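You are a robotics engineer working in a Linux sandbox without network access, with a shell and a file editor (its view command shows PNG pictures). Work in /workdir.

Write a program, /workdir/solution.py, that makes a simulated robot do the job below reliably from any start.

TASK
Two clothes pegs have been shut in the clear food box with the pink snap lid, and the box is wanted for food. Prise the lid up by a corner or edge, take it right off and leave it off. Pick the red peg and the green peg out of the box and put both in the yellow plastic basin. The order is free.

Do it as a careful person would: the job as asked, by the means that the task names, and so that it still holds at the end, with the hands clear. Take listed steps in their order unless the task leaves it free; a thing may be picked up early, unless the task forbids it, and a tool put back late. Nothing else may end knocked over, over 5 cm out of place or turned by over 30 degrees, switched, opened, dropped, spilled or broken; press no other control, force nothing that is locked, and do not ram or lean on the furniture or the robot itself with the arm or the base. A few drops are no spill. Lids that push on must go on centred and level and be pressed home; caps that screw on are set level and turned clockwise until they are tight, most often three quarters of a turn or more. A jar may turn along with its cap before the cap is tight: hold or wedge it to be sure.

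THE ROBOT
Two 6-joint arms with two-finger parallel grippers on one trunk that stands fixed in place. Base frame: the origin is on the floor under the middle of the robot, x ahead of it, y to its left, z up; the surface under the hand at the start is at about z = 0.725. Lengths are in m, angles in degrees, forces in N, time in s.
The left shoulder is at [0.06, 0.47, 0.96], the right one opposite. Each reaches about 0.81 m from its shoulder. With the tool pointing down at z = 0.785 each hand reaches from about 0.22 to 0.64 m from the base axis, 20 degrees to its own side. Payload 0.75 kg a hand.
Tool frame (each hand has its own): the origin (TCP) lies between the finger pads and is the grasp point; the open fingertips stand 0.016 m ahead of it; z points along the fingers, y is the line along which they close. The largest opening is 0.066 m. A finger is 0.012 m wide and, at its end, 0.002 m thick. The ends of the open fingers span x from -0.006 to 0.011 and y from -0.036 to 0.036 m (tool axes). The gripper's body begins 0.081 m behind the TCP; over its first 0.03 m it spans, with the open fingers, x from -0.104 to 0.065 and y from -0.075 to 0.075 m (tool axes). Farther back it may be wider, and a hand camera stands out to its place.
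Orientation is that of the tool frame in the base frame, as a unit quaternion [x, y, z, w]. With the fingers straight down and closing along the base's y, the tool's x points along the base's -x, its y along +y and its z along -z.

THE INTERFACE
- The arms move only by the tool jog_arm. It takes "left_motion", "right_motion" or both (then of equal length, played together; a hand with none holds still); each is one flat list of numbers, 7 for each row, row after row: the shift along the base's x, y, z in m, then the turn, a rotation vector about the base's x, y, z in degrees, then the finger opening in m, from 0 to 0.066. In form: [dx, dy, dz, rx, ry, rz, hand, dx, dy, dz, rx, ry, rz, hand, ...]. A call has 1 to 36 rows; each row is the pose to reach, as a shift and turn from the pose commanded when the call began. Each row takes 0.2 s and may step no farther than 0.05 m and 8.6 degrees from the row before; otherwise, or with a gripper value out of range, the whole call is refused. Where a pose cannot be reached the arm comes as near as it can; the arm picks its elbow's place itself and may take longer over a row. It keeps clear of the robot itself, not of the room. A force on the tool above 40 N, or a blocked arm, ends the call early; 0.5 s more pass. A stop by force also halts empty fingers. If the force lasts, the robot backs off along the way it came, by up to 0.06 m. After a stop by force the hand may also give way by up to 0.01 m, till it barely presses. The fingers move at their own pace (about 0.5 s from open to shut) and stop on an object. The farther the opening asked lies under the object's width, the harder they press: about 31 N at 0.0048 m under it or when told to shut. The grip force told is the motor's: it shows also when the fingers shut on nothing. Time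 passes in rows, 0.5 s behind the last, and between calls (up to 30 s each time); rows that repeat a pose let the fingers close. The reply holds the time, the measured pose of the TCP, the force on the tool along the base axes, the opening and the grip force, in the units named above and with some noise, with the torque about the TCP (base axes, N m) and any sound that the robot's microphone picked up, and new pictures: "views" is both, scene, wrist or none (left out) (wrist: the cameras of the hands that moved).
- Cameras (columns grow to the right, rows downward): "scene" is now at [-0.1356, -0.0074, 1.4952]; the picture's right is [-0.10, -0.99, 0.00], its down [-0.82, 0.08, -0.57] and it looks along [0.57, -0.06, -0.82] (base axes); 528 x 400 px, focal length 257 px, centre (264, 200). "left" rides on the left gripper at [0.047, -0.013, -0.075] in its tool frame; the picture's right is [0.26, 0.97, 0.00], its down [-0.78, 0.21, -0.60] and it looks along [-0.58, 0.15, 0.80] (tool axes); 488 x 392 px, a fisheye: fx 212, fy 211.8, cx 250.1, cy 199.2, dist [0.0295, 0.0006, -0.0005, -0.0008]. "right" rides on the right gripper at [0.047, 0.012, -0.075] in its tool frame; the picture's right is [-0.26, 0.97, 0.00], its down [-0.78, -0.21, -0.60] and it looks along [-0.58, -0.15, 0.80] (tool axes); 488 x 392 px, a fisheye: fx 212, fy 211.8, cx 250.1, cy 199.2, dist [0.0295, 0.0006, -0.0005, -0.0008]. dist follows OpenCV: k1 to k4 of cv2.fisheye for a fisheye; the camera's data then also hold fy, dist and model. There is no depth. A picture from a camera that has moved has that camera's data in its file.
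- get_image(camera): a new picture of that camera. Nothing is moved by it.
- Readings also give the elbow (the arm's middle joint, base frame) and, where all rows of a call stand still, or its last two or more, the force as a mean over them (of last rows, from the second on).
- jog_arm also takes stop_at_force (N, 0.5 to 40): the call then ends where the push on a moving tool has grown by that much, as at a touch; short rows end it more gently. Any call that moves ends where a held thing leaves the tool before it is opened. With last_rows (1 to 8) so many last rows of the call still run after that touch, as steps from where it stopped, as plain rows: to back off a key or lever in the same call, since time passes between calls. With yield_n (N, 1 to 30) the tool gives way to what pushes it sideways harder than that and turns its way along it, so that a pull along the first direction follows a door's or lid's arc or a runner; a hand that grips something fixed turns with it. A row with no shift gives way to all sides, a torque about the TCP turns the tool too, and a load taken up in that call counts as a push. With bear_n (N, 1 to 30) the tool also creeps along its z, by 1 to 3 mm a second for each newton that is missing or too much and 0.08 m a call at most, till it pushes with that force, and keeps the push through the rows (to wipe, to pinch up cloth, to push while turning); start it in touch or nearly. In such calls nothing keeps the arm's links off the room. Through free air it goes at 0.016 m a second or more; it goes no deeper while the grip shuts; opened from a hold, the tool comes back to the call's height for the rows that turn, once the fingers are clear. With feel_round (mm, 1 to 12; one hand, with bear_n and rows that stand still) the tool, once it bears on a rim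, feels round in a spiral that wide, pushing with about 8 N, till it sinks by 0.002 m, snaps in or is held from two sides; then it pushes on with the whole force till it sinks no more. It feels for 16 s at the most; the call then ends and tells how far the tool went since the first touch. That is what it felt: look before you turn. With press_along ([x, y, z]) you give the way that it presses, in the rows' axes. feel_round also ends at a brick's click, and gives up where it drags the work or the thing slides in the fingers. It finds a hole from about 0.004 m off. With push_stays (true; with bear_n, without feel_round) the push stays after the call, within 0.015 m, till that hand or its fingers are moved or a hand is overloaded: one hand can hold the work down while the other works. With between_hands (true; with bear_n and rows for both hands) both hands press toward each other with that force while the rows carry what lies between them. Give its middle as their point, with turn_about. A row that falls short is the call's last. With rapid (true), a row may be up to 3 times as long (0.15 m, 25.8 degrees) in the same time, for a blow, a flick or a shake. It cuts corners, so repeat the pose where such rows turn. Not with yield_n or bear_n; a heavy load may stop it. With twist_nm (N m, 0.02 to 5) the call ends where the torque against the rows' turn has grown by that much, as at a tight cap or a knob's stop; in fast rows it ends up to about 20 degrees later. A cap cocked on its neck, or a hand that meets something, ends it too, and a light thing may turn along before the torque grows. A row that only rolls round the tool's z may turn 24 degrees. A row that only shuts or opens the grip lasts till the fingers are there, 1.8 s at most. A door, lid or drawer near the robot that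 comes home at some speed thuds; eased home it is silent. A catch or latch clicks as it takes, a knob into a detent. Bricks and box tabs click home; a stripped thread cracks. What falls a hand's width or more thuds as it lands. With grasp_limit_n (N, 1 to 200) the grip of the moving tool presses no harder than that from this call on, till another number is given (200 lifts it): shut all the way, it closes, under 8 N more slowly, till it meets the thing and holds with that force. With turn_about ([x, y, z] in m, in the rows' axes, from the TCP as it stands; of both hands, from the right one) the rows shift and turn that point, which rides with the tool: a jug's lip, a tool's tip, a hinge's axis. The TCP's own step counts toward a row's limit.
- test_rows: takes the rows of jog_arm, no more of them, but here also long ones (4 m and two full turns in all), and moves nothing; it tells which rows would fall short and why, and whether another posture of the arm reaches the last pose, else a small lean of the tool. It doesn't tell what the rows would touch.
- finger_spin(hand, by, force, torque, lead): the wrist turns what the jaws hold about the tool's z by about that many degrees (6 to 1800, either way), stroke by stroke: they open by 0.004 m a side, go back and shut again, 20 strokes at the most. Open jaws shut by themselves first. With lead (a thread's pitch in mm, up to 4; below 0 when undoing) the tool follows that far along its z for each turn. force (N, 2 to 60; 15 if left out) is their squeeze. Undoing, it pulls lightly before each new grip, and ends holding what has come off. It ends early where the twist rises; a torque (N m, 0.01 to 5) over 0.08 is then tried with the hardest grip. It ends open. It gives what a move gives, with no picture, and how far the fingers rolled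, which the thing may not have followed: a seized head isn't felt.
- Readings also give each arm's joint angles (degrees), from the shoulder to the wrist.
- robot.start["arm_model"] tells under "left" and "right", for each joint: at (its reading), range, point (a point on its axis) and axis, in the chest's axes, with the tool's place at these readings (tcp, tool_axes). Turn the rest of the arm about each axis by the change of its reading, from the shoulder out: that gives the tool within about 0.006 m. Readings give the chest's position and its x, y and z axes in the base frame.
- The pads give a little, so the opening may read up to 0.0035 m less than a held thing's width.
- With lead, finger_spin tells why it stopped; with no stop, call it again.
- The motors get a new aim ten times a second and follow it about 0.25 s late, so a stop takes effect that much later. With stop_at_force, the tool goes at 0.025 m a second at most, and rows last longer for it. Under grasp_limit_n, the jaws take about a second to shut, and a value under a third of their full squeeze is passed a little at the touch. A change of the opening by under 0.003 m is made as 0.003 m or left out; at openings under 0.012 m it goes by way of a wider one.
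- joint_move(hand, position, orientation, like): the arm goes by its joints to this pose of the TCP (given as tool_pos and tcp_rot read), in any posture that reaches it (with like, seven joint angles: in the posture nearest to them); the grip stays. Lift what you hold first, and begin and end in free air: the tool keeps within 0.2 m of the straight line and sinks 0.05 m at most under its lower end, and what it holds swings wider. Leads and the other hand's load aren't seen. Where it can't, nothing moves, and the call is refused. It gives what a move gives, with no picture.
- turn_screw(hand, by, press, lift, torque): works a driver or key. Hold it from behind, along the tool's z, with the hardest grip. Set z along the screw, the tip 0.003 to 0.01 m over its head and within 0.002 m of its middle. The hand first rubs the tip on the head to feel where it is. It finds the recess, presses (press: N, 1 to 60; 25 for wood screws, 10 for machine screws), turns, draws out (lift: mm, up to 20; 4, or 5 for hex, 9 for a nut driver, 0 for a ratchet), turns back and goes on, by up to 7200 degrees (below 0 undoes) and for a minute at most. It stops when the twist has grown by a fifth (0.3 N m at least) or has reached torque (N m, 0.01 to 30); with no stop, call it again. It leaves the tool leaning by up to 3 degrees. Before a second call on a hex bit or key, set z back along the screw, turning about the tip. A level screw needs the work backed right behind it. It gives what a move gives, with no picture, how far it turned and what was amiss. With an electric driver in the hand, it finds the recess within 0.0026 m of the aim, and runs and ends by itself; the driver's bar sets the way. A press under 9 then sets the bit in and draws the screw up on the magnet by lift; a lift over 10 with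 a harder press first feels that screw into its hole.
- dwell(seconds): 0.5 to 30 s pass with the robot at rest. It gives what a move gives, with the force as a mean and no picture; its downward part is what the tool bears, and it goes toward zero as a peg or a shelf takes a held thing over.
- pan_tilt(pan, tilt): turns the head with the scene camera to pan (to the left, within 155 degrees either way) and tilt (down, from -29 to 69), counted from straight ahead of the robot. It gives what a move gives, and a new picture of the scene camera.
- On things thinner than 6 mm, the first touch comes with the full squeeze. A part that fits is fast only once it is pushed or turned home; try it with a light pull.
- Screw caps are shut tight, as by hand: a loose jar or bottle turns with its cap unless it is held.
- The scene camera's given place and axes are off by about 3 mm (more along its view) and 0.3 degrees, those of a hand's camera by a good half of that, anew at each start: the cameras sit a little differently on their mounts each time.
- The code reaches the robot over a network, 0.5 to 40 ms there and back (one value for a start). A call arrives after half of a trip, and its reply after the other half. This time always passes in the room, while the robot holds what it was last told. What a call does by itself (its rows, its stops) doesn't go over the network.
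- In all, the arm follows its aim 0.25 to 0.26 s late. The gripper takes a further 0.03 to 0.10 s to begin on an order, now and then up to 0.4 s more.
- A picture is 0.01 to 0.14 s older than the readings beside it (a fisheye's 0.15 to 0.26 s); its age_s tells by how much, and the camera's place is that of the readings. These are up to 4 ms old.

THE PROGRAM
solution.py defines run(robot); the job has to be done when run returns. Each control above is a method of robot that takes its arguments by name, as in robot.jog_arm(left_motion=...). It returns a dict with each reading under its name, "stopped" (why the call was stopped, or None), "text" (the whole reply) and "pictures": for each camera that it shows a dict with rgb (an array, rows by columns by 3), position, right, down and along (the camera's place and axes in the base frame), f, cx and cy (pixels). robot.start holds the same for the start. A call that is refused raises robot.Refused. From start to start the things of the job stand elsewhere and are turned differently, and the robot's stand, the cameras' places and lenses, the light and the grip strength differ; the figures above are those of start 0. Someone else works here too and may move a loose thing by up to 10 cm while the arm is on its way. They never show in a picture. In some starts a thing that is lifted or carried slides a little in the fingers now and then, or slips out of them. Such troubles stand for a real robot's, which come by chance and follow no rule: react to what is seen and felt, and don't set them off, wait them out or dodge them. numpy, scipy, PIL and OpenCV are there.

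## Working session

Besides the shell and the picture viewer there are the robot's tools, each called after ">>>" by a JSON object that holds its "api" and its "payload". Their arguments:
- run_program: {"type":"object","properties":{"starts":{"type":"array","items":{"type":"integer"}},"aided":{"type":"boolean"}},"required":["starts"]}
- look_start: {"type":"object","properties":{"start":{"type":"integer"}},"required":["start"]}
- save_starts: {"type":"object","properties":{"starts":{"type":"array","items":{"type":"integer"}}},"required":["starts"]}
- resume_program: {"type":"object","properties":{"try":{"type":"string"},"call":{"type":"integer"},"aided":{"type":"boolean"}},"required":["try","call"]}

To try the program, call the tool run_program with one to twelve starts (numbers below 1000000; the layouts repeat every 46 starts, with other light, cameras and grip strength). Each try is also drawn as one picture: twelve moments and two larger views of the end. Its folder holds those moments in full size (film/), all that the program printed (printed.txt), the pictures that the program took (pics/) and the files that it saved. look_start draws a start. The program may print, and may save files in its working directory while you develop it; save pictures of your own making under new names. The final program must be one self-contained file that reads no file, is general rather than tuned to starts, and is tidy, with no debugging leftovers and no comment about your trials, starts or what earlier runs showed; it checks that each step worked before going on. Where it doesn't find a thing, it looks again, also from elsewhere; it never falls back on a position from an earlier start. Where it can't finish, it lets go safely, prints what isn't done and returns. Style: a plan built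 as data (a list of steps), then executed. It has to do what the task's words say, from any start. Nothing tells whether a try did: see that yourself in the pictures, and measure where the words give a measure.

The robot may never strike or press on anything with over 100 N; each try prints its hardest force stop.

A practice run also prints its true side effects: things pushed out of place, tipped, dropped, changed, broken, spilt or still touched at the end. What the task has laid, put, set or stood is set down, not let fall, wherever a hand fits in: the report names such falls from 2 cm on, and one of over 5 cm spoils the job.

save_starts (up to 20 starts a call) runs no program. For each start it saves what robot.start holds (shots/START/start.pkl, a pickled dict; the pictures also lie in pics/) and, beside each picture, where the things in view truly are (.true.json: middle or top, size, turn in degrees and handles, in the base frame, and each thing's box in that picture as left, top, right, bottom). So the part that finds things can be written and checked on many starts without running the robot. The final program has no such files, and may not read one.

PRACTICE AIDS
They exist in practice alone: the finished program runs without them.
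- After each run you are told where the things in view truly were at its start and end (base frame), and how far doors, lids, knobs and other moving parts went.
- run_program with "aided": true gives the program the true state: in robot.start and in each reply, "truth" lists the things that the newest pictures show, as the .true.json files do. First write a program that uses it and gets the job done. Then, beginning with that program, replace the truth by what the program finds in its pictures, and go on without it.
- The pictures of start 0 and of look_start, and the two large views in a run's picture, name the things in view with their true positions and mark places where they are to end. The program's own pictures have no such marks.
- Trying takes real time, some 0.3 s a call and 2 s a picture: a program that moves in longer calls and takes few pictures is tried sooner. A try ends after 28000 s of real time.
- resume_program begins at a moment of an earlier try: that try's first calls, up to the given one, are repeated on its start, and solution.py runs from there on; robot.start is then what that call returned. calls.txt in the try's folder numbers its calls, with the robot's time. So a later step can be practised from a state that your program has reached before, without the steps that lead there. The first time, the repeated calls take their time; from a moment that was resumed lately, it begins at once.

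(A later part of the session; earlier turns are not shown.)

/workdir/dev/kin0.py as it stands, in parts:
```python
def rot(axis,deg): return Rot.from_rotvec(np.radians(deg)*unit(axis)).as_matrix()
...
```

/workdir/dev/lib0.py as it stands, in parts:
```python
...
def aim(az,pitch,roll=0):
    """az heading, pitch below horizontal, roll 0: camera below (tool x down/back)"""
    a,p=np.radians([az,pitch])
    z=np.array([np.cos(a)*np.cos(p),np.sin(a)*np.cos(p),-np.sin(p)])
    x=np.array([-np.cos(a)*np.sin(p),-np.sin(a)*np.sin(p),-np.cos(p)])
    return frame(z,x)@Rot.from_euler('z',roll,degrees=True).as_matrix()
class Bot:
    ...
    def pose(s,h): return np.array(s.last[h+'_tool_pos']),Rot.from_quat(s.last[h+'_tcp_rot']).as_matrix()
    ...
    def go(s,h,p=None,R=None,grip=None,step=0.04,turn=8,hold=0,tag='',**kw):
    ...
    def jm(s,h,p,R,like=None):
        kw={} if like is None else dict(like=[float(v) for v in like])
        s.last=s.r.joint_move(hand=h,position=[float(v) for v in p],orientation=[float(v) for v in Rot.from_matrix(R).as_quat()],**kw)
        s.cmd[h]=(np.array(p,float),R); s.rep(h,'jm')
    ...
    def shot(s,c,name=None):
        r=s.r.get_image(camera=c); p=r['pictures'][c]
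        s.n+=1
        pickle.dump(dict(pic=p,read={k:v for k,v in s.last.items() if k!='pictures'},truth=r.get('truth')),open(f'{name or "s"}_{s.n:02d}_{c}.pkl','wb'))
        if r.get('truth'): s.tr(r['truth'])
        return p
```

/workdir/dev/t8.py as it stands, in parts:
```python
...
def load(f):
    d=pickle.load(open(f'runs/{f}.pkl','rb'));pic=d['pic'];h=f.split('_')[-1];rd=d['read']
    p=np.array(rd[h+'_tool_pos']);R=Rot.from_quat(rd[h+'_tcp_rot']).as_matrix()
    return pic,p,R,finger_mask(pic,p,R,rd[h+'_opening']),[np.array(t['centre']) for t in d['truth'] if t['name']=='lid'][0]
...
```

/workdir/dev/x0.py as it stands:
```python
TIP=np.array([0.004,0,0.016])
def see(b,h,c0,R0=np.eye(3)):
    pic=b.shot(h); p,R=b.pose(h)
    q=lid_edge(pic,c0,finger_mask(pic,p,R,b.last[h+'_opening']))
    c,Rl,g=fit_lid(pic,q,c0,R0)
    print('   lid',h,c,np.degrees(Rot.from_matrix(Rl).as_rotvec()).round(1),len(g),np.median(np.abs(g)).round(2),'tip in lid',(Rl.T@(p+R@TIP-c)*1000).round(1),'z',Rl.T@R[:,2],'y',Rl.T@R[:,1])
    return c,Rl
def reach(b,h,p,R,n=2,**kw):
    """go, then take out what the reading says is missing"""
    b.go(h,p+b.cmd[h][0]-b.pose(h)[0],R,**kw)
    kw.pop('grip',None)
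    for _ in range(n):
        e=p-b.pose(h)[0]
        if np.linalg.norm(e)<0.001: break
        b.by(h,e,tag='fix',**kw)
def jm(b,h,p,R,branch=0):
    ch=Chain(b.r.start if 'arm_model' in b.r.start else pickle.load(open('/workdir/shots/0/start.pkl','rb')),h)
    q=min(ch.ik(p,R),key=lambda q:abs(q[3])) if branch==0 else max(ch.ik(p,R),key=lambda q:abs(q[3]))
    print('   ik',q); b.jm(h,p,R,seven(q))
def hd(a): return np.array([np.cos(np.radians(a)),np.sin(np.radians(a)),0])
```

```bash
cd /workdir; cat dev/e4.py; cat dev/e3.py; cat dev/last.sh dev/pr.sh dev/show.py; ls runs/009*; cat runs/009*/printed.txt | cut -c1-260 | head -80
```

```text
def run(robot):
    b=Bot(robot)
    c=np.array([0.45,0.02,0.816])
    az=-45;Rg=aim(az,35,0)
    mid=np.array([-0.0275,0.0495,-0.03])
    jm(b,'left',c+mid-0.09*hd(az)+[0,0,0.10],Rg)
    cl,Rl=see(b,'left',c)
    def at(d,z): R=Rl@Rg; return cl+Rl@(mid+d*hd(az)+[0,0,z])-R@TIP,R
    reach(b,'left',*at(-0.06,0.045))
    cl,Rl=see(b,'left',cl,Rl)
    reach(b,'left',*at(-0.035,0.0))
    cl,Rl=see(b,'left',cl,Rl)
    reach(b,'left',*at(0.0,0.0),step=0.004)
    see(b,'left',cl,Rl)
    for g in(0.06,0.055,0.05,0.04):
        b.go('left',grip=g,hold=4)
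        see(b,'left',cl,Rl)
    b.by('left',[0,0,0.03],step=0.004)
    see(b,'left',cl,Rl)
def run(robot):
    b=Bot(robot); b.grip['left']=0.0
    c=np.array([0.456,0.014,0.816])
    Rg=aim(47,75,0);spot=np.array([0.018,-0.052,0.005])
    jm(b,'right',c+spot+[-0.02,-0.02,0.09],Rg)
    cl,Rl=see(b,'right',c)
    reach(b,'right',cl+Rl@(spot+[0,0,0.01])-Rg@TIP,Rg,grip=0.0,n=1)
    b.go('right',hold=9,bear_n=30,press_along=[0,0,-1],push_stays=True)
    print(b.last['text'])
    b.shot('right')
    for k in range(5):
        b.by('left',[0,0,0.008],step=0.002)
        print('      R',b.last['right_tool_pos'],b.last['right_wrist_force'])
        b.shot('left')
    b.shot('scene')
R=$(ls -d runs/* | tail -1); echo $R; dev/pr.sh $R ${1:-220} | grep -v -e '^left_' -e '^right_' -e '^chest' -e '^head' -e '^clock'
grep -v -e 'clothes peg' -e 'joints allow' "$1/printed.txt" | uniq | awk '!(/^       /&&seen[$0]++)' | cut -c1-${2:-260}
import sys,numpy as np
from PIL import Image,ImageDraw
# usage: show.py out scale cols file[:l,t,r,b] ...
out,S,cols=sys.argv[1],float(sys.argv[2]),int(sys.argv[3]); ims=[]
import pickle
for a in sys.argv[4:]:
    f,*c=a.split(':')
    im=Image.fromarray(pickle.load(open(f,'rb'))['pic']['rgb']) if f.endswith('.pkl') else Image.open(f).convert('RGB')
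    if c: im=im.crop([int(v) for v in c[0].split(',')])
    im=im.resize((int(im.width*S),int(im.height*S)),Image.BICUBIC)
    ImageDraw.Draw(im).text((3,3),'/'.join(f.split('/')[-3:]),fill=(0,255,0))
    ims.append(im)
w=max(i.width for i in ims);h=max(i.height for i in ims)
M=Image.new('RGB',(w*cols,h*((len(ims)+cols-1)//cols)))
for k,i in enumerate(ims): M.paste(i,(k%cols*w,k//cols*h))
M.save(out)
calls.txt
film
film.png
pics
printed.txt
s_01_left.pkl
s_02_left.pkl
s_03_left.pkl
s_04_left.pkl
s_05_left.pkl
s_06_left.pkl
s_07_left.pkl
s_08_left.pkl
s_09_left.pkl
solution.py
   ik [ 50.3568  10.3959 134.0008  13.0577 -19.7078  -9.2885]
[2.7] jm left p [0.3573 0.1359 0.8705] err [ -1.5604   2.7604 -15.5   ] rerr [ 1.8  1.4 -0.2] F [8.9, -10.4, -7.1] T [0.24, 0.31, 0.03] op 0.066 0.0 q [50.2, 12.2, 0.0, 133.9, 12.8, -19.2, -9.2] 
       food box [0.45, 0.02, 0.789] 90.0 0 [0.76, 0.817]
       lid [0.45, 0.02, 0.816] 90.0 0 [0.811, 0.821]
   lid left [0.459  0.0221 0.8124] [ 0.4 -0.7  0.4] 268 0.16 tip in lid [-93.  107.5  45.6] z [ 0.5513 -0.5714 -0.608 ] y [ 0.7141  0.7    -0.0104]
[3.8]  left p [0.3774 0.1229 0.8496] err [-4.5078  4.7012 -5.4792] rerr [ 0.7  0.8 -0.2] F [-8.1, 6.6, 6.2] T [0.22, 0.33, 0.05] op 0.066 0.1 q [49.2, 19.1, 0.0, 129.9, 10.0, -23.4, -7.3] 
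[4.5] fix left p [0.3815 0.1198 0.8394] err [-3.3552  3.5421 -5.6585] rerr [ 0.7  0.8 -0.2] F [-8.0, 6.6, 7.0] T [0.24, 0.32, 0.06] op 0.066 0.1 q [49.1, 21.5, 0.0, 128.9, 9.2, -24.8, -6.6] 
[5.2] fix left p [0.382  0.1195 0.8395] err [-1.7026  2.0829 -5.7377] rerr [ 0.5  0.6 -0.2] F [-0.9, 0.8, 5.1] T [0.33, 0.32, -0.07] op 0.066 0.1 q [49.1, 21.6, 0.0, 128.9, 9.1, -25.0, -6.5] 
       food box [0.45, 0.02, 0.789] 90.0 0 [0.76, 0.817]
       lid [0.45, 0.02, 0.816] 90.0 0 [0.811, 0.821]
   lid left [0.4541 0.0247 0.8132] [ 0.7  0.2 -1. ] 240 0.16 tip in lid [-66.   86.4  12.5] z [ 0.5938 -0.5646 -0.5732] y [0.6925 0.7214 0.007 ]
[6.2]  left p [0.3926 0.11   0.7973] err [-4.6947  4.2694 -5.2589] rerr [0.9 0.9 0.1] F [-7.2, 6.5, 8.3] T [0.24, 0.33, 0.08] op 0.066 0.0 q [48.0, 30.4, 0.0, 124.5, 4.0, -28.2, -2.6] 
[7.0] fix left p [0.3956 0.1066 0.798 ] err [-4.6868  3.0559 -4.0801] rerr [0.5 0.5 0. ] F [-8.5, 7.7, 5.2] T [-0.26, -0.27, 0.03] op 0.066 0.0 q [48.0, 30.8, 0.0, 123.7, 3.9, -28.2, -2.6] 
[7.7] fix left p [0.3959 0.1069 0.7973] err [-4.3789  2.1424 -3.6013] rerr [ 0.5  0.6 -0. ] F [-7.8, 5.6, 7.0] T [-0.04, 0.0, 0.09] op 0.066 0.0 q [48.0, 30.9, 0.0, 123.7, 3.9, -28.2, -2.6] 
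       food box [0.45, 0.02, 0.789] 90.0 0 [0.76, 0.817]
       lid [0.45, 0.02, 0.816] 90.0 0 [0.811, 0.821]
   lid left [0.4786 0.0153 0.8171] [-1.1 -0.7  4.4] 282 0.59 tip in lid [-69.1  90.2 -30. ] z [ 0.5082 -0.6067 -0.6112] y [0.7705 0.6374 0.008 ]
[11.4]  left p [0.4402 0.0714 0.7957] err [-3.6027  4.3197 -5.956 ] rerr [ 0.6  0.8 -0.1] F [-8.8, 10.1, 6.3] T [-0.18, -0.32, -0.07] op 0.066 0.1 q [48.7, 37.1, 0.0, 110.9, 15.9, -23.8, -9.9] 
[12.1] fix left p [0.4397 0.0705 0.7954] err [-3.3265  5.5969 -8.6107] rerr [0.8 0.9 0.1] F [-7.1, 10.5, 4.0] T [-0.16, -0.36, 0.0] op 0.066 0.0 q [48.8, 37.1, 0.0, 110.6, 16.9, -23.4, -10.7] 
[12.9] fix left p [0.4389 0.0697 0.7952] err [ -3.8503   6.0741 -11.4654] rerr [1.  1.1 0.1] F [-5.6, 8.6, 1.5] T [-0.18, -0.34, 0.0] op 0.066 0.0 q [49.1, 37.1, 0.0, 110.5, 17.8, -22.9, -11.3] 
       food box [0.475, 0.008, 0.789] 84.0 0 [0.76, 0.817]
       lid [0.475, 0.008, 0.816] 84.0 0 [0.811, 0.821]
   lid left [0.4825 0.0057 0.8195] [-1.  -6.4 -0.4] 261 0.54 tip in lid [-39.6  57.3 -31.6] z [ 0.5546 -0.5175 -0.6516] y [ 0.6406  0.7653 -0.0627]
[14.8]  left p [0.4391 0.0692 0.7955] err [ -3.6503   5.5741 -11.1654] rerr [0.9 1.3 0.4] F [-5.6, 8.2, 1.2] T [-0.2, -0.31, -0.05] op 0.06 0.4 q [49.1, 37.1, 0.0, 110.3, 18.3, -22.8, -11.5] 
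       food box [0.476, 0.005, 0.789] 85.0 0 [0.76, 0.817]
       lid [0.476, 0.005, 0.816] 85.0 0 [0.811, 0.821]
   lid left [0.4821 0.0075 0.8187] [-1.6 -5.3  2.2] 232 1.11 tip in lid [-35.8  57.1 -30.9] z [ 0.5421 -0.5352 -0.6479] y [ 0.6724  0.7386 -0.0475]
[16.7]  left p [0.4391 0.0687 0.7958] err [ -3.6503   5.0741 -10.8654] rerr [1.1 0.8 0.2] F [-2.8, 3.9, -0.1] T [-0.16, -0.34, -0.03] op 0.055 0.0 q [49.2, 37.1, 0.0, 110.3, 18.6, -23.0, -12.2] 
       food box [0.478, 0.002, 0.789] 87.0 0 [0.76, 0.817]
       lid [0.478, 0.002, 0.816] 87.0 0 [0.811, 0.821]
   lid left [0.4873 0.0062 0.8191] [-1.7 -5.1  3.9] 213 0.58 tip in lid [-39.   59.3 -30.5] z [ 0.5317 -0.5516 -0.6426] y [ 0.6978  0.7154 -0.0367]
[18.4]  left p [0.439  0.0684 0.7959] err [ -3.7503   4.7741 -10.7654] rerr [1.  0.9 0.4] F [-2.0, 3.5, 0.4] T [-0.07, -0.16, -0.05] op 0.0502 0.8 q [49.3, 37.1, 0.0, 110.2, 18.8, -22.9, -12.3] 
       food box [0.479, 0.001, 0.789] 87.0 0 [0.76, 0.817]
       lid [0.479, 0.001, 0.816] 87.0 0 [0.811, 0.821]
   lid left [0.485  0.0065 0.8176] [-1.7 -4.6  3.5] 203 1.27 tip in lid [-36.8  58.1 -29.5] z [ 0.5425 -0.5474 -0.6372] y [ 0.6903  0.7228 -0.0333]
[20.4]  left p [0.4382 0.0669 0.7962] err [ -4.5503   3.2741 -10.4654] rerr [ 0.9  0.9 -0.2] F [-4.2, 3.5, 2.2] T [-0.15, -0.17, 0.12] op 0.0401 0.0 q [49.3, 37.1, 0.0, 110.2, 17.7, -22.9, -11.4] 
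       food box [0.487, -0.007, 0.789] 86.0 0 [0.76, 0.817]
       lid [0.487, -0.007, 0.816] 86.0 0 [0.811, 0.821]
   lid left [0.4849 0.0115 0.8157] [-2.5 -2.9  1.1] 165 2.79 tip in lid [-39.   50.4 -27.9] z [ 0.5776 -0.523  -0.6267] y [ 0.669   0.7432 -0.0036]
[22.7]  left p [0.4387 0.0676 0.8143] err [ -4.0503   3.9741 -22.3654] rerr [ 1.6  1.6 -0.3] F [8.6, -8.8, -10.5] T [-0.16, -0.3, 0.05] op 0.0401 0.1 q [49.2, 34.0, 0.0, 110.2, 20.9, -19.1, -14.9] 
       food box [0.487, -0.007, 0.789] 86.0 0 [0.76, 0.817]
       lid [0.487, -0.007, 0.816] 86.0 0 [0.811, 0.821]
   lid left [ 0.4992 -0.0012  0.8141] [0.4 0.8 2.7] 149 0.18 tip in lid [-49.4  64.1 -13.6] z [ 0.5933 -0.5624 -0.576 ] y [0.689  0.7248 0.0021]
```

```bash
cd /workdir; python3 dev/show.py dev/m0.png 1 3 runs/009_start0/s_0{1,2,3,4,5,6,7,8,9}_left.pkl; ls start0/pics pics shots/0 shots/0/pics; cat shots/0/pics/*left.true.json | head -80
```

```text
pics:

shots/0:
pics
start.pkl

shots/0/pics:
000_left.json
000_left.png
000_left.true.json
000_right.json
000_right.png
000_right.true.json
000_scene.json
000_scene.png
000_scene.true.json

start0/pics:
000_left.json
000_left.png
000_right.json
000_right.png
000_scene.json
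000_scene.png
{"time_s": 0.0, "things": [{"name": "food box", "centre": [0.45, 0.02, 0.789], "size": [0.151, 0.108, 0.057], "yaw": 90.0, "tilt": 0, "foot_top_z": [0.76, 0.817], "box": [104, 69, 202, 126]}, {"name": "plastic basin", "centre": [0.364, -0.228, 0.751], "size": [0.14, 0.14, 0.051], "yaw": -159.0, "tilt": 0, "foot_top_z": [0.725, 0.776], "box": [11, 4, 82, 111]}, {"name": "lid", "centre": [0.45, 0.02, 0.816], "size": [0.163, 0.116, 0.01], "yaw": 90.0, "tilt": 0, "foot_top_z": [0.811, 0.821], "box": [61, 62, 203, 190]}, {"name": "round chopping board", "centre": [0.47, 0.02, 0.742], "size": [0.28, 0.28, 0.035], "yaw": 90.0, "tilt": 0, "foot_top_z": [0.725, 0.76], "box": [59, 17, 247, 211]}, {"name": "clothes peg", "centre": [0.651, 0.214, 0.73], "size": [0.011, 0.062, 0.011], "yaw": 90.0, "tilt": 0, "foot_top_z": [0.725, 0.736], "box": [243, 221, 250, 245]}, {"name": "clothes peg jaw", "centre": [0.651, 0.225, 0.73], "moves": "turns", "axis": [0.0, 0.0, 1.0], "pivot": [0.65, 0.22, 0.73], "now": -0.0, "shut_open": [0.0, 26.0], "box": [245, 223, 259, 245]}]}
```

View /workdir/dev/m0.png

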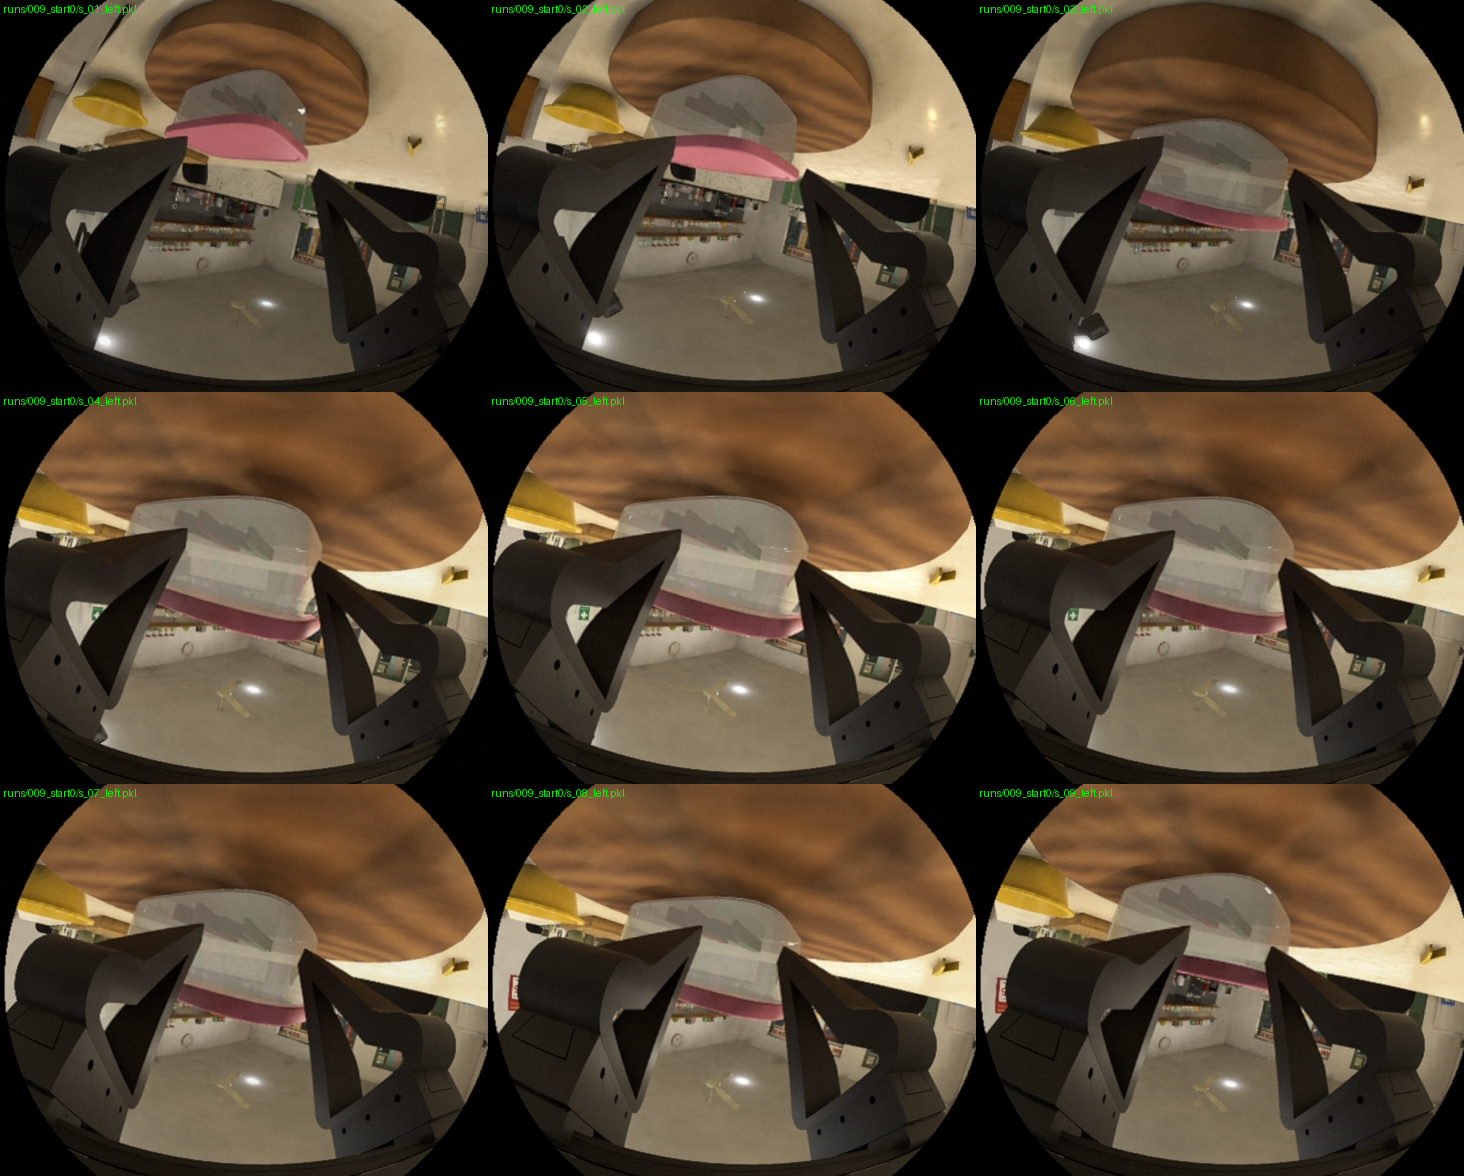

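```bash
cd /workdir; cat dev/cam.py; cat > dev/t9.py <<'E'
import sys,json,glob,numpy as np
sys.path.insert(0,'dev')
rows=[]
for s in range(46):
    T={}
    for f in glob.glob(f'shots/{s}/pics/*.true.json'):
        for t in json.load(open(f))['things']: T.setdefault(t['name'],t)
    b=np.array(T['food box']['centre'][:2]); ba=np.array(T['plastic basin']['centre'][:2]) if 'plastic basin' in T else np.array([np.nan]*2)
    R=np.array([0.06,-0.47]);L=np.array([0.06,0.47])
    rows.append((np.linalg.norm(b+[0,-0.075]-R),s,b,ba,np.linalg.norm(b-L),np.linalg.norm(ba-L),np.linalg.norm(b-R),[k for k in T if k not in('food box','plastic basin','lid','round chopping board','clothes peg','clothes peg jaw')]))
for r in sorted(rows,key=lambda r:-r[0]): print(r[1],'Rend %.3f'%r[0],r[2],r[3],'Lbox %.3f Lbasin %.3f Rbox %.3f'%r[4:7],r[7])
E
python3 dev/t9.py
```

```text
import numpy as np, json, pickle, cv2
def proj(c,P):
    P=np.atleast_2d(P)-np.array(c['position'])
    X=P@np.array(c['right']);Y=P@np.array(c['down']);Z=P@np.array(c['along'])
    if c.get('model')=='fisheye':
        r=np.hypot(X,Y)+1e-12;th=np.arctan2(r,Z);k=c['dist']
        td=th*(1+k[0]*th**2+k[1]*th**4+k[2]*th**6+k[3]*th**8)
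        return np.c_[c['cx']+c['f']*td*X/r,c['cy']+c['fy']*td*Y/r]
    return np.c_[c['cx']+c['f']*X/Z,c['cy']+c['f']*Y/Z]
def truth(s):
    th={}
    for c in ['scene','left','right']:
        for t in json.load(open(f'/workdir/shots/{s}/pics/000_{c}.true.json'))['things']: th[t['name']]=t
    return th
def start(s): return pickle.load(open(f'/workdir/shots/{s}/start.pkl','rb'))
36 Rend 0.806 [0.4   0.336] [ 0.483 -0.014] Lbox 0.365 Lbasin 0.643 Rbox 0.875 []
34 Rend 0.802 [0.4   0.331] [0.36  0.072] Lbox 0.367 Lbasin 0.498 Rbox 0.870 []
8 Rend 0.768 [0.4   0.294] [0.409 0.039] Lbox 0.383 Lbasin 0.555 Rbox 0.836 []
38 Rend 0.751 [0.4   0.275] [0.531 0.001] Lbox 0.392 Lbasin 0.665 Rbox 0.819 []
28 Rend 0.742 [0.45  0.236] [ 0.455 -0.056] Lbox 0.455 Lbasin 0.658 Rbox 0.807 []
45 Rend 0.738 [0.45  0.231] [ 0.37 -0.05] Lbox 0.457 Lbasin 0.605 Rbox 0.802 []
31 Rend 0.732 [0.45  0.224] [ 0.441 -0.134] Lbox 0.461 Lbasin 0.714 Rbox 0.796 []
12 Rend 0.726 [0.4   0.246] [ 0.352 -0.042] Lbox 0.407 Lbasin 0.589 Rbox 0.793 []
17 Rend 0.726 [0.539 0.15 ] [ 0.482 -0.103] Lbox 0.576 Lbasin 0.712 Rbox 0.783 []
23 Rend 0.719 [0.582 0.1  ] [ 0.651 -0.167] Lbox 0.640 Lbasin 0.869 Rbox 0.773 []
5 Rend 0.717 [0.526 0.15 ] [ 0.464 -0.134] Lbox 0.565 Lbasin 0.727 Rbox 0.776 []
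11 Rend 0.717 [0.4   0.236] [ 0.463 -0.121] Lbox 0.413 Lbasin 0.715 Rbox 0.784 []
19 Rend 0.711 [0.4   0.229] [ 0.49  -0.127] Lbox 0.417 Lbasin 0.736 Rbox 0.777 []
21 Rend 0.707 [0.51 0.15] [ 0.541 -0.077] Lbox 0.552 Lbasin 0.728 Rbox 0.766 []
32 Rend 0.705 [0.4   0.223] [ 0.402 -0.079] Lbox 0.420 Lbasin 0.647 Rbox 0.772 []
6 Rend 0.704 [0.45  0.191] [ 0.591 -0.131] Lbox 0.480 Lbasin 0.802 Rbox 0.767 []
18 Rend 0.699 [0.554 0.1  ] [ 0.521 -0.196] Lbox 0.617 Lbasin 0.810 Rbox 0.754 []
42 Rend 0.681 [0.45  0.163] [ 0.394 -0.124] Lbox 0.496 Lbasin 0.681 Rbox 0.743 []
10 Rend 0.680 [0.526 0.1  ] [ 0.456 -0.176] Lbox 0.595 Lbasin 0.758 Rbox 0.736 []
27 Rend 0.671 [0.4   0.184] [ 0.404 -0.126] Lbox 0.444 Lbasin 0.688 Rbox 0.737 []
14 Rend 0.671 [0.513 0.1  ] [ 0.572 -0.186] Lbox 0.585 Lbasin 0.832 Rbox 0.728 []
15 Rend 0.669 [0.45  0.148] [ 0.574 -0.135] Lbox 0.506 Lbasin 0.794 Rbox 0.731 []
20 Rend 0.663 [0.501 0.1  ] [ 0.553 -0.188] Lbox 0.576 Lbasin 0.822 Rbox 0.721 []
39 Rend 0.663 [0.437 0.15 ] [ 0.472 -0.133] Lbox 0.494 Lbasin 0.730 Rbox 0.726 []
29 Rend 0.658 [0.494 0.1  ] [ 0.42  -0.184] Lbox 0.570 Lbasin 0.747 Rbox 0.716 []
35 Rend 0.656 [0.49 0.1 ] [ 0.483 -0.178] Lbox 0.567 Lbasin 0.774 Rbox 0.714 ['tea tray']
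41 Rend 0.653 [0.486 0.1  ] [ 0.499 -0.193] Lbox 0.564 Lbasin 0.795 Rbox 0.712 []
22 Rend 0.647 [0.477 0.1  ] [ 0.584 -0.196] Lbox 0.557 Lbasin 0.847 Rbox 0.706 []
24 Rend 0.645 [0.405 0.15 ] [ 0.448 -0.129] Lbox 0.471 Lbasin 0.714 Rbox 0.710 []
33 Rend 0.643 [0.47 0.1 ] [ 0.619 -0.163] Lbox 0.552 Lbasin 0.844 Rbox 0.702 []
16 Rend 0.642 [0.4   0.149] [ 0.517 -0.109] Lbox 0.468 Lbasin 0.738 Rbox 0.706 []
7 Rend 0.639 [0.394 0.15 ] [ 0.389 -0.132] Lbox 0.463 Lbasin 0.686 Rbox 0.704 []
37 Rend 0.638 [0.462 0.1  ] [ 0.393 -0.144] Lbox 0.546 Lbasin 0.698 Rbox 0.697 []
43 Rend 0.631 [0.508 0.05 ] [ 0.675 -0.225] Lbox 0.614 Lbasin 0.928 Rbox 0.686 []
9 Rend 0.626 [0.45  0.095] [ 0.573 -0.227] Lbox 0.541 Lbasin 0.865 Rbox 0.687 []
26 Rend 0.619 [0.45  0.086] [ 0.605 -0.202] Lbox 0.547 Lbasin 0.865 Rbox 0.679 []
3 Rend 0.616 [0.486 0.05 ] [ 0.524 -0.233] Lbox 0.598 Lbasin 0.842 Rbox 0.672 []
2 Rend 0.608 [0.4   0.109] [ 0.384 -0.127] Lbox 0.496 Lbasin 0.679 Rbox 0.671 ['tea cup', 'tea tray']
1 Rend 0.605 [0.408 0.1  ] [ 0.443 -0.183] Lbox 0.508 Lbasin 0.757 Rbox 0.668 []
40 Rend 0.600 [0.463 0.05 ] [ 0.388 -0.2  ] Lbox 0.582 Lbasin 0.746 Rbox 0.658 []
4 Rend 0.583 [0.4   0.079] [ 0.579 -0.194] Lbox 0.518 Lbasin 0.843 Rbox 0.646 []
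30 Rend 0.578 [0.4   0.073] [ 0.375 -0.177] Lbox 0.523 Lbasin 0.720 Rbox 0.641 []
13 Rend 0.570 [0.416 0.05 ] [ 0.529 -0.24 ] Lbox 0.551 Lbasin 0.851 Rbox 0.630 []
0 Rend 0.569 [0.45 0.02] [ 0.364 -0.228] Lbox 0.595 Lbasin 0.761 Rbox 0.626 []
44 Rend 0.549 [0.382 0.05 ] [ 0.523 -0.214] Lbox 0.529 Lbasin 0.826 Rbox 0.612 []
25 Rend 0.534 [0.4   0.017] [ 0.547 -0.244] Lbox 0.566 Lbasin 0.864 Rbox 0.594 []
```

```bash
cd /workdir; cat >> dev/x0.py <<'E'
def both(b,tl,tr,n=1,hold=0,tag='',grips=None,**kw):
    rows={}
    for h,t in(('left',tl),('right',tr)):
        p,R=t if t is not None else b.cmd[h]
        rows[h+'_motion']=[float(v) for r in b.rows(h,p,R,b.grip[h],n=n,hold=hold) for v in r]
    b.last=b.r.jog_arm(**rows,**kw)
    for h,t in(('left',tl),('right',tr)):
        if b.last['stopped']: b.cmd[h]=b.pose(h)
        elif t is not None: b.cmd[h]=t
        brief(b,h,tag)
def brief(b,h,tag=''):
    p,R=b.pose(h); L=b.last
    print(f"[{L['clock']}] {tag} {h[0]}",(p*1000).round(1),'e',((p-b.cmd[h][0])*1000).round(1),'re',np.degrees(Rot.from_matrix(R@b.cmd[h][1].T).as_rotvec()).round(1),'F',L[h+'_wrist_force'],'T',L[h+'_torque'],L[h+'_opening'],L[h+'_grasp_force'],'STOP '+str(L['stopped']) if L['stopped'] else '',{k:v for k,v in L.items() if 'sound' in k or 'hear' in k} or '')
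Bot.rep=brief
E
cat > dev/e5.py <<'E'
def run(robot):
    b=Bot(robot)
    c=np.array([0.45,0.02,0.816])
    RL=aim(-82,22,180); RR=aim(62,40,0)
    tipL=np.array([0.0086,0,0.016]); tipR=np.array([-0.001,0,0.016])
    b.go('left',grip=0.014); b.go('right',grip=0.0)
    jm(b,'left',c+[0,0.12,0.05]-RL@tipL,RL)
    jm(b,'right',c+[-0.02,-0.12,0.09]-RR@tipR,RR)
    cl,Rl=see(b,'left',c)
    cr,Rr=see(b,'right',c)
    reach(b,'right',cr+[0,-0.10,0.0]-RR@tipR,RR,n=1)
    reach(b,'right',cr+[-0.005,-0.083,-0.022]-RR@tipR,RR,n=2)
    reach(b,'left',cl+Rl@[0,0.10,0.005]-Rl@RL@tipL,Rl@RL,n=1)
    cl,Rl=see(b,'left',cl,Rl)
    reach(b,'left',cl+Rl@[0,0.09,-0.014]-Rl@RL@tipL,Rl@RL,n=1)
    cl,Rl=see(b,'left',cl,Rl)
    reach(b,'left',cl+Rl@[0,0.076,-0.014]-Rl@RL@tipL,Rl@RL,n=1,step=0.005)
    cl,Rl=see(b,'left',cl,Rl)
    b.shot('right'); b.shot('scene')
    print(b.last['left_joint angles'],b.last['right_joint angles'])
E
cat > dev/mk.sh <<'E'
cd /workdir; cat dev/lib0.py dev/kin0.py dev/vis0.py dev/x0.py dev/$1.py > solution.py
E
chmod +x dev/mk.sh; dev/mk.sh e5
```

```text
(no output)
```

>>> {"api": "run_program", "payload": {"starts": [0], "aided": true}}

```text
start 0: the program ran to its end; ended at 17 s after 22 calls; force stops 0; side effects: food box is still touched; picture: runs/010_start0/film.png
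truly, at the start (base frame, m): food box middle [0.45, 0.02, 0.789], turned 90.0 degrees; plastic basin middle [0.364, -0.228, 0.751], turned -159.0 degrees; lid middle [0.45, 0.02, 0.816], turned 90.0 degrees; round chopping board middle [0.47, 0.02, 0.742], turned 90.0 degrees; clothes peg middle [0.651, 0.214, 0.73], turned 90.0 degrees; clothes peg jaw middle [0.651, 0.225, 0.73], turned to -0.0 degrees (shut 0.0, open 26.0)
truly, at the end (base frame, m): food box middle [0.45, 0.018, 0.789], turned 90.0 degrees; clothes peg middle [0.441, 0.012, 0.769], turned 90.0 degrees; plastic basin middle [0.364, -0.228, 0.751], turned -159.0 degrees; clothes peg middle [0.466, 0.033, 0.769], turned 90.0 degrees; clothes peg jaw middle [0.466, 0.043, 0.769], turned to -0.0 degrees (shut 0.0, open 26.0); lid middle [0.45, 0.018, 0.816], turned 90.0 degrees; clothes peg jaw middle [0.441, 0.023, 0.769], turned to -0.0 degrees (shut 0.0, open 26.0); round chopping board middle [0.47, 0.02, 0.742], turned 90.0 degrees
truly, parts that move: clothes peg jaw turns from 0 (shut) to 26 (open) degrees: -0 at the start, -0 to -0 on the way, -0 at the end; clothes peg jaw turns from 0 (shut) to 26 (open) degrees: -0 at the start, -0 to -0 on the way, -0 at the end; clothes peg jaw turns from 0 (shut) to 26 (open) degrees: -0 at the start, -0 to -0 on the way, -0 at the end; clothes peg jaw turns from 0 (shut) to 26 (open) degrees: -0 at the start, -0 to -0 on the way, -0 at the end; clothes peg jaw turns from 0 (shut) to 26 (open) degrees: -0 at the start, -0 to -0 on the way, -0 at the end
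-0.6482] y [-0.9079  0.4184 -0.0273]
[9.2]  r [445.3 -98.7 819.7] e [-5.3 -4.  -7.3] re [-1.1  0.7  0. ] F [-9.8, -7.5, 7.0] T [-0.39, -0.1, -0.2] 0.0 23.7  
[9.9] fix r [450.9 -93.4 824.8] e [-4.3 -3.9 -9.1] re [-0.7  1.   0. ] F [-10.2, -8.6, 5.3] T [0.35, 0.11, 0.23] 0.0 24.0  
[10.6]  r [444.9 -78.5 808.5] e [-4.3 -6.  -5.3] re [-0.6  0.8  0.1] F [-9.3, -9.1, 7.5] T [0.29, 0.03, 0.28] 0.0 24.3  
[11.3] fix r [444.7 -75.6 804. ] e [-4.5 -5.1 -6. ] re [-0.8  0.9 -0. ] F [-8.3, -10.6, 7.1] T [0.29, 0.04, 0.33] 0.0 24.6  
[12.0] fix r [444.9 -75.5 803.9] e [-4.4 -4.2 -6.7] re [-0.7  0.8 -0.2] F [-9.3, -9.7, 7.9] T [0.31, 0.04, 0.24] 0.0 24.5  
[13.1]  l [456.7 142.6 817.6] e [-4.2  1.5 -4.3] re [ 0.6  0.9 -0.4] F [-9.3, 5.3, 7.1] T [-0.22, 0.03, -0.31] 0.0137 0.1  
[13.8] fix l [460.5 141.2 818.6] e [-3.4  1.6 -4. ] re [0.2 0.8 0. ] F [-11.7, 5.3, 5.7] T [-0.39, 0.05, -0.11] 0.0137 0.1  
       food box [0.45, 0.02, 0.789] 90.0 0 [0.76, 0.817]
       lid [0.45, 0.02, 0.816] 90.0 0 [0.811, 0.821]
   lid left [0.4643 0.0221 0.8143] [ 0.4 -1.9  1.3] 401 0.16 tip in lid [  1.2 103.    1.2] z [ 0.1212 -0.9172 -0.3794] y [-0.9909 -0.1343  0.0082]
[14.6]  l [457.7 130.7 799. ] e [-5.6  2.3 -3.9] re [ 0.3  0.7 -0.5] F [-9.9, 5.3, 6.7] T [-0.27, 0.02, -0.28] 0.0137 0.1  
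[15.4] fix l [461.  129.4 798.6] e [-4.5  1.8 -4.2] re [ 0.3  0.5 -0.3] F [-11.4, 4.8, 7.1] T [-0.39, -0.01, -0.1] 0.0137 0.0  
       food box [0.45, 0.02, 0.789] 90.0 0 [0.76, 0.817]
       lid [0.45, 0.02, 0.816] 90.0 0 [0.811, 0.821]
   lid left [0.4624 0.0219 0.8131] [ 0.5 -1.9  1.2] 449 0.19 tip in lid [  2.6  91.2 -17.8] z [ 0.1221 -0.9177 -0.3779] y [-0.9908 -0.1349  0.0073]
[16.6]  l [458.5 117.8 797.2] e [-4.4  3.7 -4.8] re [ 0.3  0.4 -0.4] F [-10.3, 6.1, 7.2] T [-0.25, -0.02, -0.29] 0.0137 0.0  
[17.3] fix l [458.2 115.4 796.8] e [-4.6  3.2 -5.8] re [ 0.3  0.4 -0.3] F [-9.5, 6.7, 6.6] T [-0.22, -0.03, -0.35] 0.0137 0.0  
       food box [0.45, 0.019, 0.789] 90.0 0 [0.76, 0.817]
       lid [0.45, 0.019, 0.816] 90.0 0 [0.811, 0.821]
   lid left [0.4617 0.0204 0.8134] [ 0.5 -1.9  1.5] 497 0.22 tip in lid [  0.4  78.8 -19.8] z [ 0.1172 -0.9172 -0.3809] y [-0.9916 -0.1289  0.0054]
       food box [0.45, 0.018, 0.789] 90.0 0 [0.76, 0.817]
       lid [0.45, 0.018, 0.816] 90.0 0 [0.811, 0.821]
       food box [0.45, 0.018, 0.789] 90.0 0 [0.76, 0.817]
       lid [0.45, 0.018, 0.816] 90.0 0 [0.811, 0.821]
[25.2, 44.7, 0.0, 104.6, -71.4, -53.3, -150.2] [39.7, 35.5, 0.0, 105.9, 115.1, 18.6, -131.1]
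```

```bash
cd /workdir; ls runs/010_start0 runs/010_start0/film; cat runs/010_start0/calls.txt | cut -c1-100; head -20 runs/010_start0/printed.txt | cut -c1-200; python3 dev/show.py dev/m0.png 1 3 runs/010_start0/s_0*.pkl
```

```text
runs/010_start0:
calls.txt
film
film.png
pics
printed.txt
s_01_left.pkl
s_02_right.pkl
s_03_left.pkl
s_04_left.pkl
s_05_left.pkl
s_06_right.pkl
s_07_scene.pkl
solution.py

runs/010_start0/film:
00_0s.png
01_0s.png
02_5s.png
03_5s.png
04_11s.png
05_11s.png
06_17s.png
07_17s.png
08_17s.png
09_17s.png
10_17s.png
11_17s.png
1 0.9 s jog_arm
2 2.1 s jog_arm
3 5.4 s joint_move
4 7.9 s joint_move
5 7.9 s get_image
6 7.9 s get_image
7 9.2 s jog_arm
8 9.9 s jog_arm
9 10.6 s jog_arm
10 11.3 s jog_arm
11 12.0 s jog_arm
12 13.1 s jog_arm
13 13.8 s jog_arm
14 13.9 s get_image
15 14.6 s jog_arm
16 15.4 s jog_arm
17 15.4 s get_image
18 16.6 s jog_arm
19 17.3 s jog_arm
20 17.3 s get_image
21 17.4 s get_image
22 17.4 s get_image
[0.9]  l [391.2 148.1 951.5] e [ 0.  -0.2  0. ] re [0. 0. 0.] F [3.3, -3.4, 2.3] T [0.25, 0.05, 0.03] 0.0137 0.2  
[2.1]  r [ 364.1 -205.8  997.1] e [-0.1 -0.1  0. ] re [0. 0. 0.] F [2.3, 1.5, 1.6] T [-0.23, 0.32, -0.02] 0.0 24.1  
   ik [  19.6011   32.0396  112.384   -80.9563  -56.3213 -141.6985]
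[5.4] jm l [447.6 156.9 862. ] e [ 0.1 -1.  -2. ] re [0.5 0.  0.1] F [2.2, -2.8, 6.0] T [0.19, -0.03, 0.36] 0.0137 0.1  
   ik [ 37.4296  15.1162 114.244   80.0611  18.8525 -95.9218]
[7.9] jm r [ 423.2 -110.1  915.2] e [-0.7  1.3 -0.3] re [-0.1  0.2  0.3] F [2.6, 1.6, 3.9] T [0.11, 0.17, 0.35] 0.0 23.7  
       food box [0.45, 0.02, 0.789] 90.0 0 [0.76, 0.817]
       lid [0.45, 0.02, 0.816] 90.0 0 [0.811, 0.821]
   lid left [0.4645 0.0232 0.8146] [ 0.4 -2.2  1. ] 245 0.1 tip in lid [-11.6 118.6  43.8] z [ 0.0979 -0.9196 -0.3804] y [-0.9917 -0.1222  0.0403]
       food box [0.45, 0.02, 0.789] 90.0 0 [0.76, 0.817]
       lid [0.45, 0.02, 0.816] 90.0 0 [0.811, 0.821]
   lid right [0.4559 0.0179 0.8171] [ 1.   1.4 -3. ] 308 0.13 tip in lid [ -24.3 -119.4   86. ] z [ 0.3347  0.684  -0.6482] y [-0.9079  0.4184 -0.0273]
[9.2]  r [445.3 -98.7 819.7] e [-5.3 -4.  -7.3] re [-1.1  0.7  0. ] F [-9.8, -7.5, 7.0] T [-0.39, -0.1, -0.2] 0.0 23.7  
[9.9] fix r [450.9 -93.4 824.8] e [-4.3 -3.9 -9.1] re [-0.7  1.   0. ] F [-10.2, -8.6, 5.3] T [0.35, 0.11, 0.23] 0.0 24.0  
[10.6]  r [444.9 -78.5 808.5] e [-4.3 -6.  -5.3] re [-0.6  0.8  0.1] F [-9.3, -9.1, 7.5] T [0.29, 0.03, 0.28] 0.0 24.3  
[11.3] fix r [444.7 -75.6 804. ] e [-4.5 -5.1 -6. ] re [-0.8  0.9 -0. ] F [-8.3, -10.6, 7.1] T [0.29, 0.04, 0.33] 0.0 24.6  
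[12.0] fix r [444.9 -75.5 803.9] e [-4.4 -4.2 -6.7] re [-0.7  0.8 -0.2] F [-9.3, -9.7, 7.9] T [0.31, 0.04, 0.24] 0.0 24.5  
[13.1]  l [456.7 142.6 817.6] e [-4.2  1.5 -4.3] re [ 0.6  0.9 -0.4] F [-9.3, 5.3, 7.1] T [-0.22, 0.03, -0.31] 0.0137 0.1  
[13.8] fix l [460.5 141.2 818.6] e [-3.4  1.6 -4. ] re [0.2 0.8 0. ] F [-11.7, 5.3, 5.7] T [-0.39, 0.05, -0.11] 0.0137 0.1  
       food box [0.45, 0.02, 0.789] 90.0 0 [0.76, 0.817]
```

View /workdir/dev/m0.png

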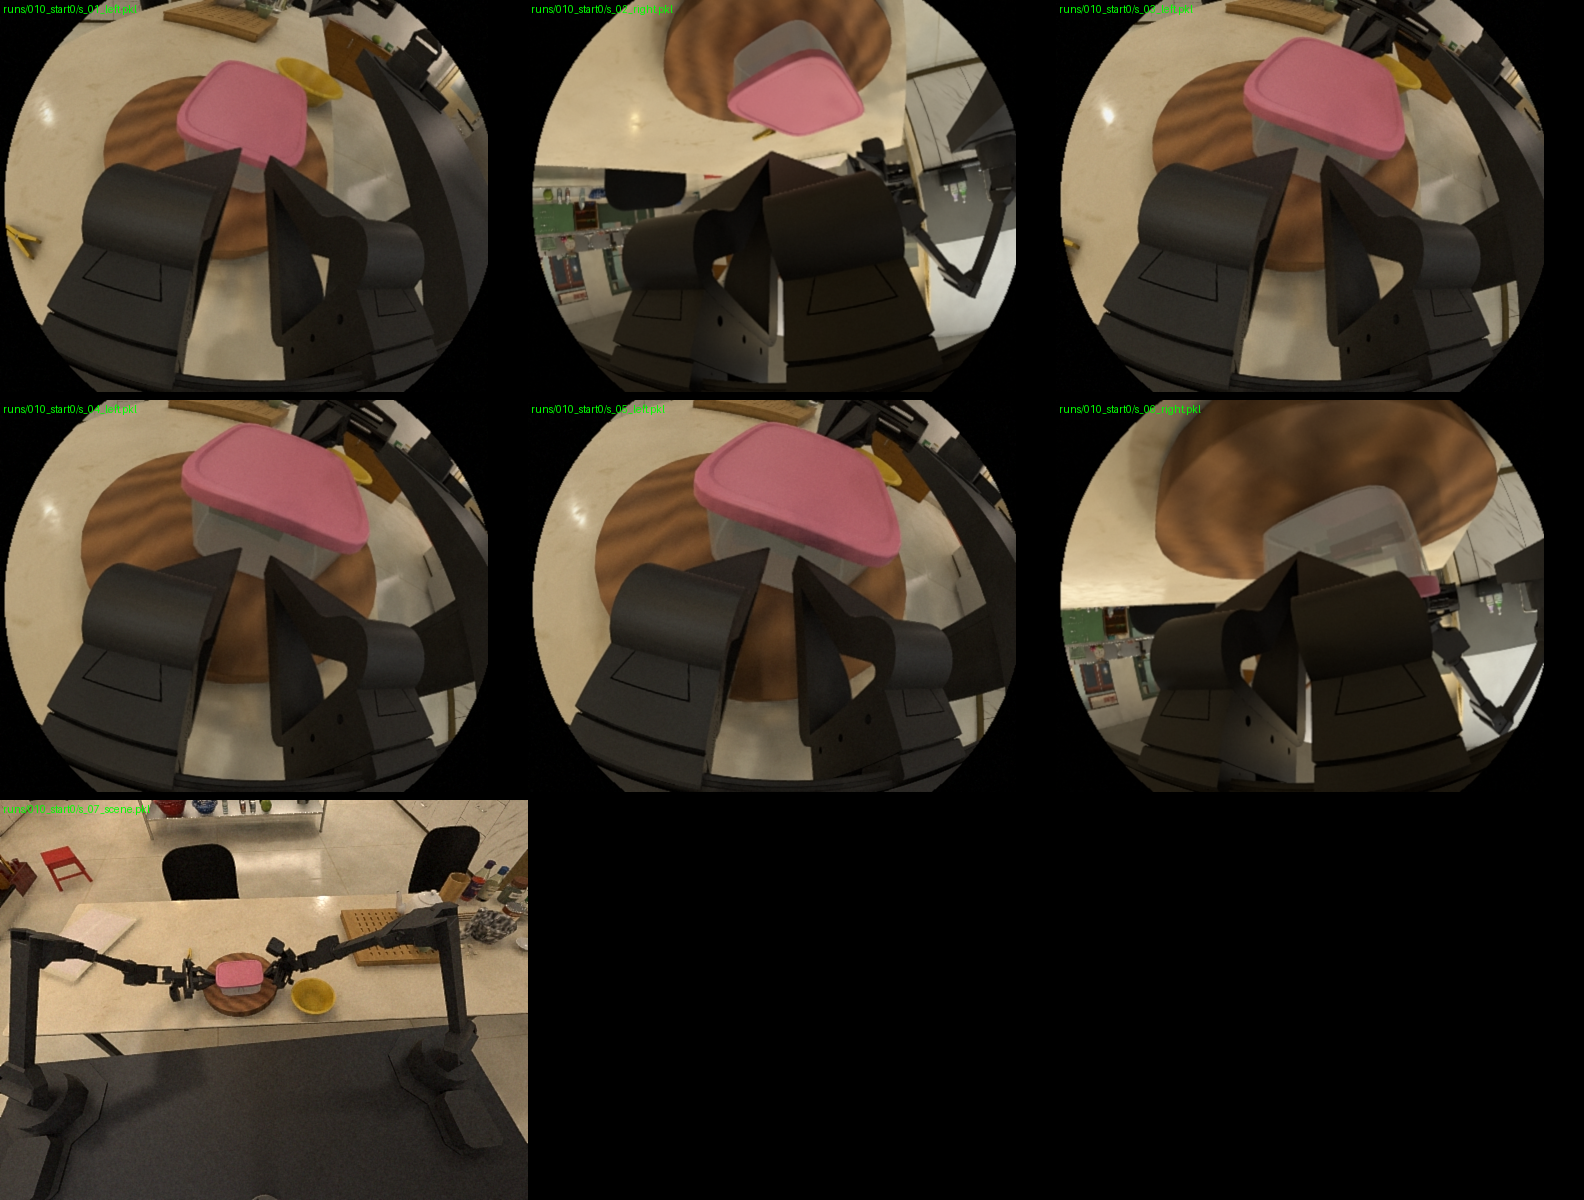

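```bash
cd /workdir; cat > dev/e6.py <<'E'
def run(robot):
    b=Bot(robot); b.grip={'left':0.014,'right':0.0}
    tipL=np.array([0.0086,0,0.016])
    cl,Rl=see(b,'left',np.array([0.4617,0.02,0.8134]))
    p,R=b.pose('left'); pr,Rr=b.pose('right')
    reach(b,'left',p+[0,-0.002,0.013],R,n=3,step=0.005)
    cl,Rl=see(b,'left',cl,Rl)
    p0,_=b.pose('left')
    for k in range(7):
        el=p0-b.pose('left')[0]; el[1]=-0.006
        er=pr-b.pose('right')[0]; er[1]=0.002
        both(b,(b.cmd['left'][0]+el*[0.7,1,0.7],R),(b.cmd['right'][0]+er*[0.7,1,0.7],Rr),n=2,tag='push')
        if k%3==0: cl,Rl=see(b,'left',cl,Rl)
        if b.last['stopped'] or b.last['left_wrist_force'][1]>30: break
    cl,Rl=see(b,'left',cl,Rl)
    b.shot('right')
    anchor=tipL+[0,0.008,0]
    for k in range(5):
        p,R=b.cmd['left']; R2=rot([0,-1,0],8)@R
        b.go('left',p+R@anchor-R2@anchor,R2,turn=4,tag='roll')
        if 'sound' in b.last['text'] or 'hear' in b.last['text']: print(b.last['text'])
        cl,Rl=see(b,'left',cl,Rl)
    b.shot('right'); b.shot('scene')
E
dev/mk.sh e6
```

```text
(no output)
```

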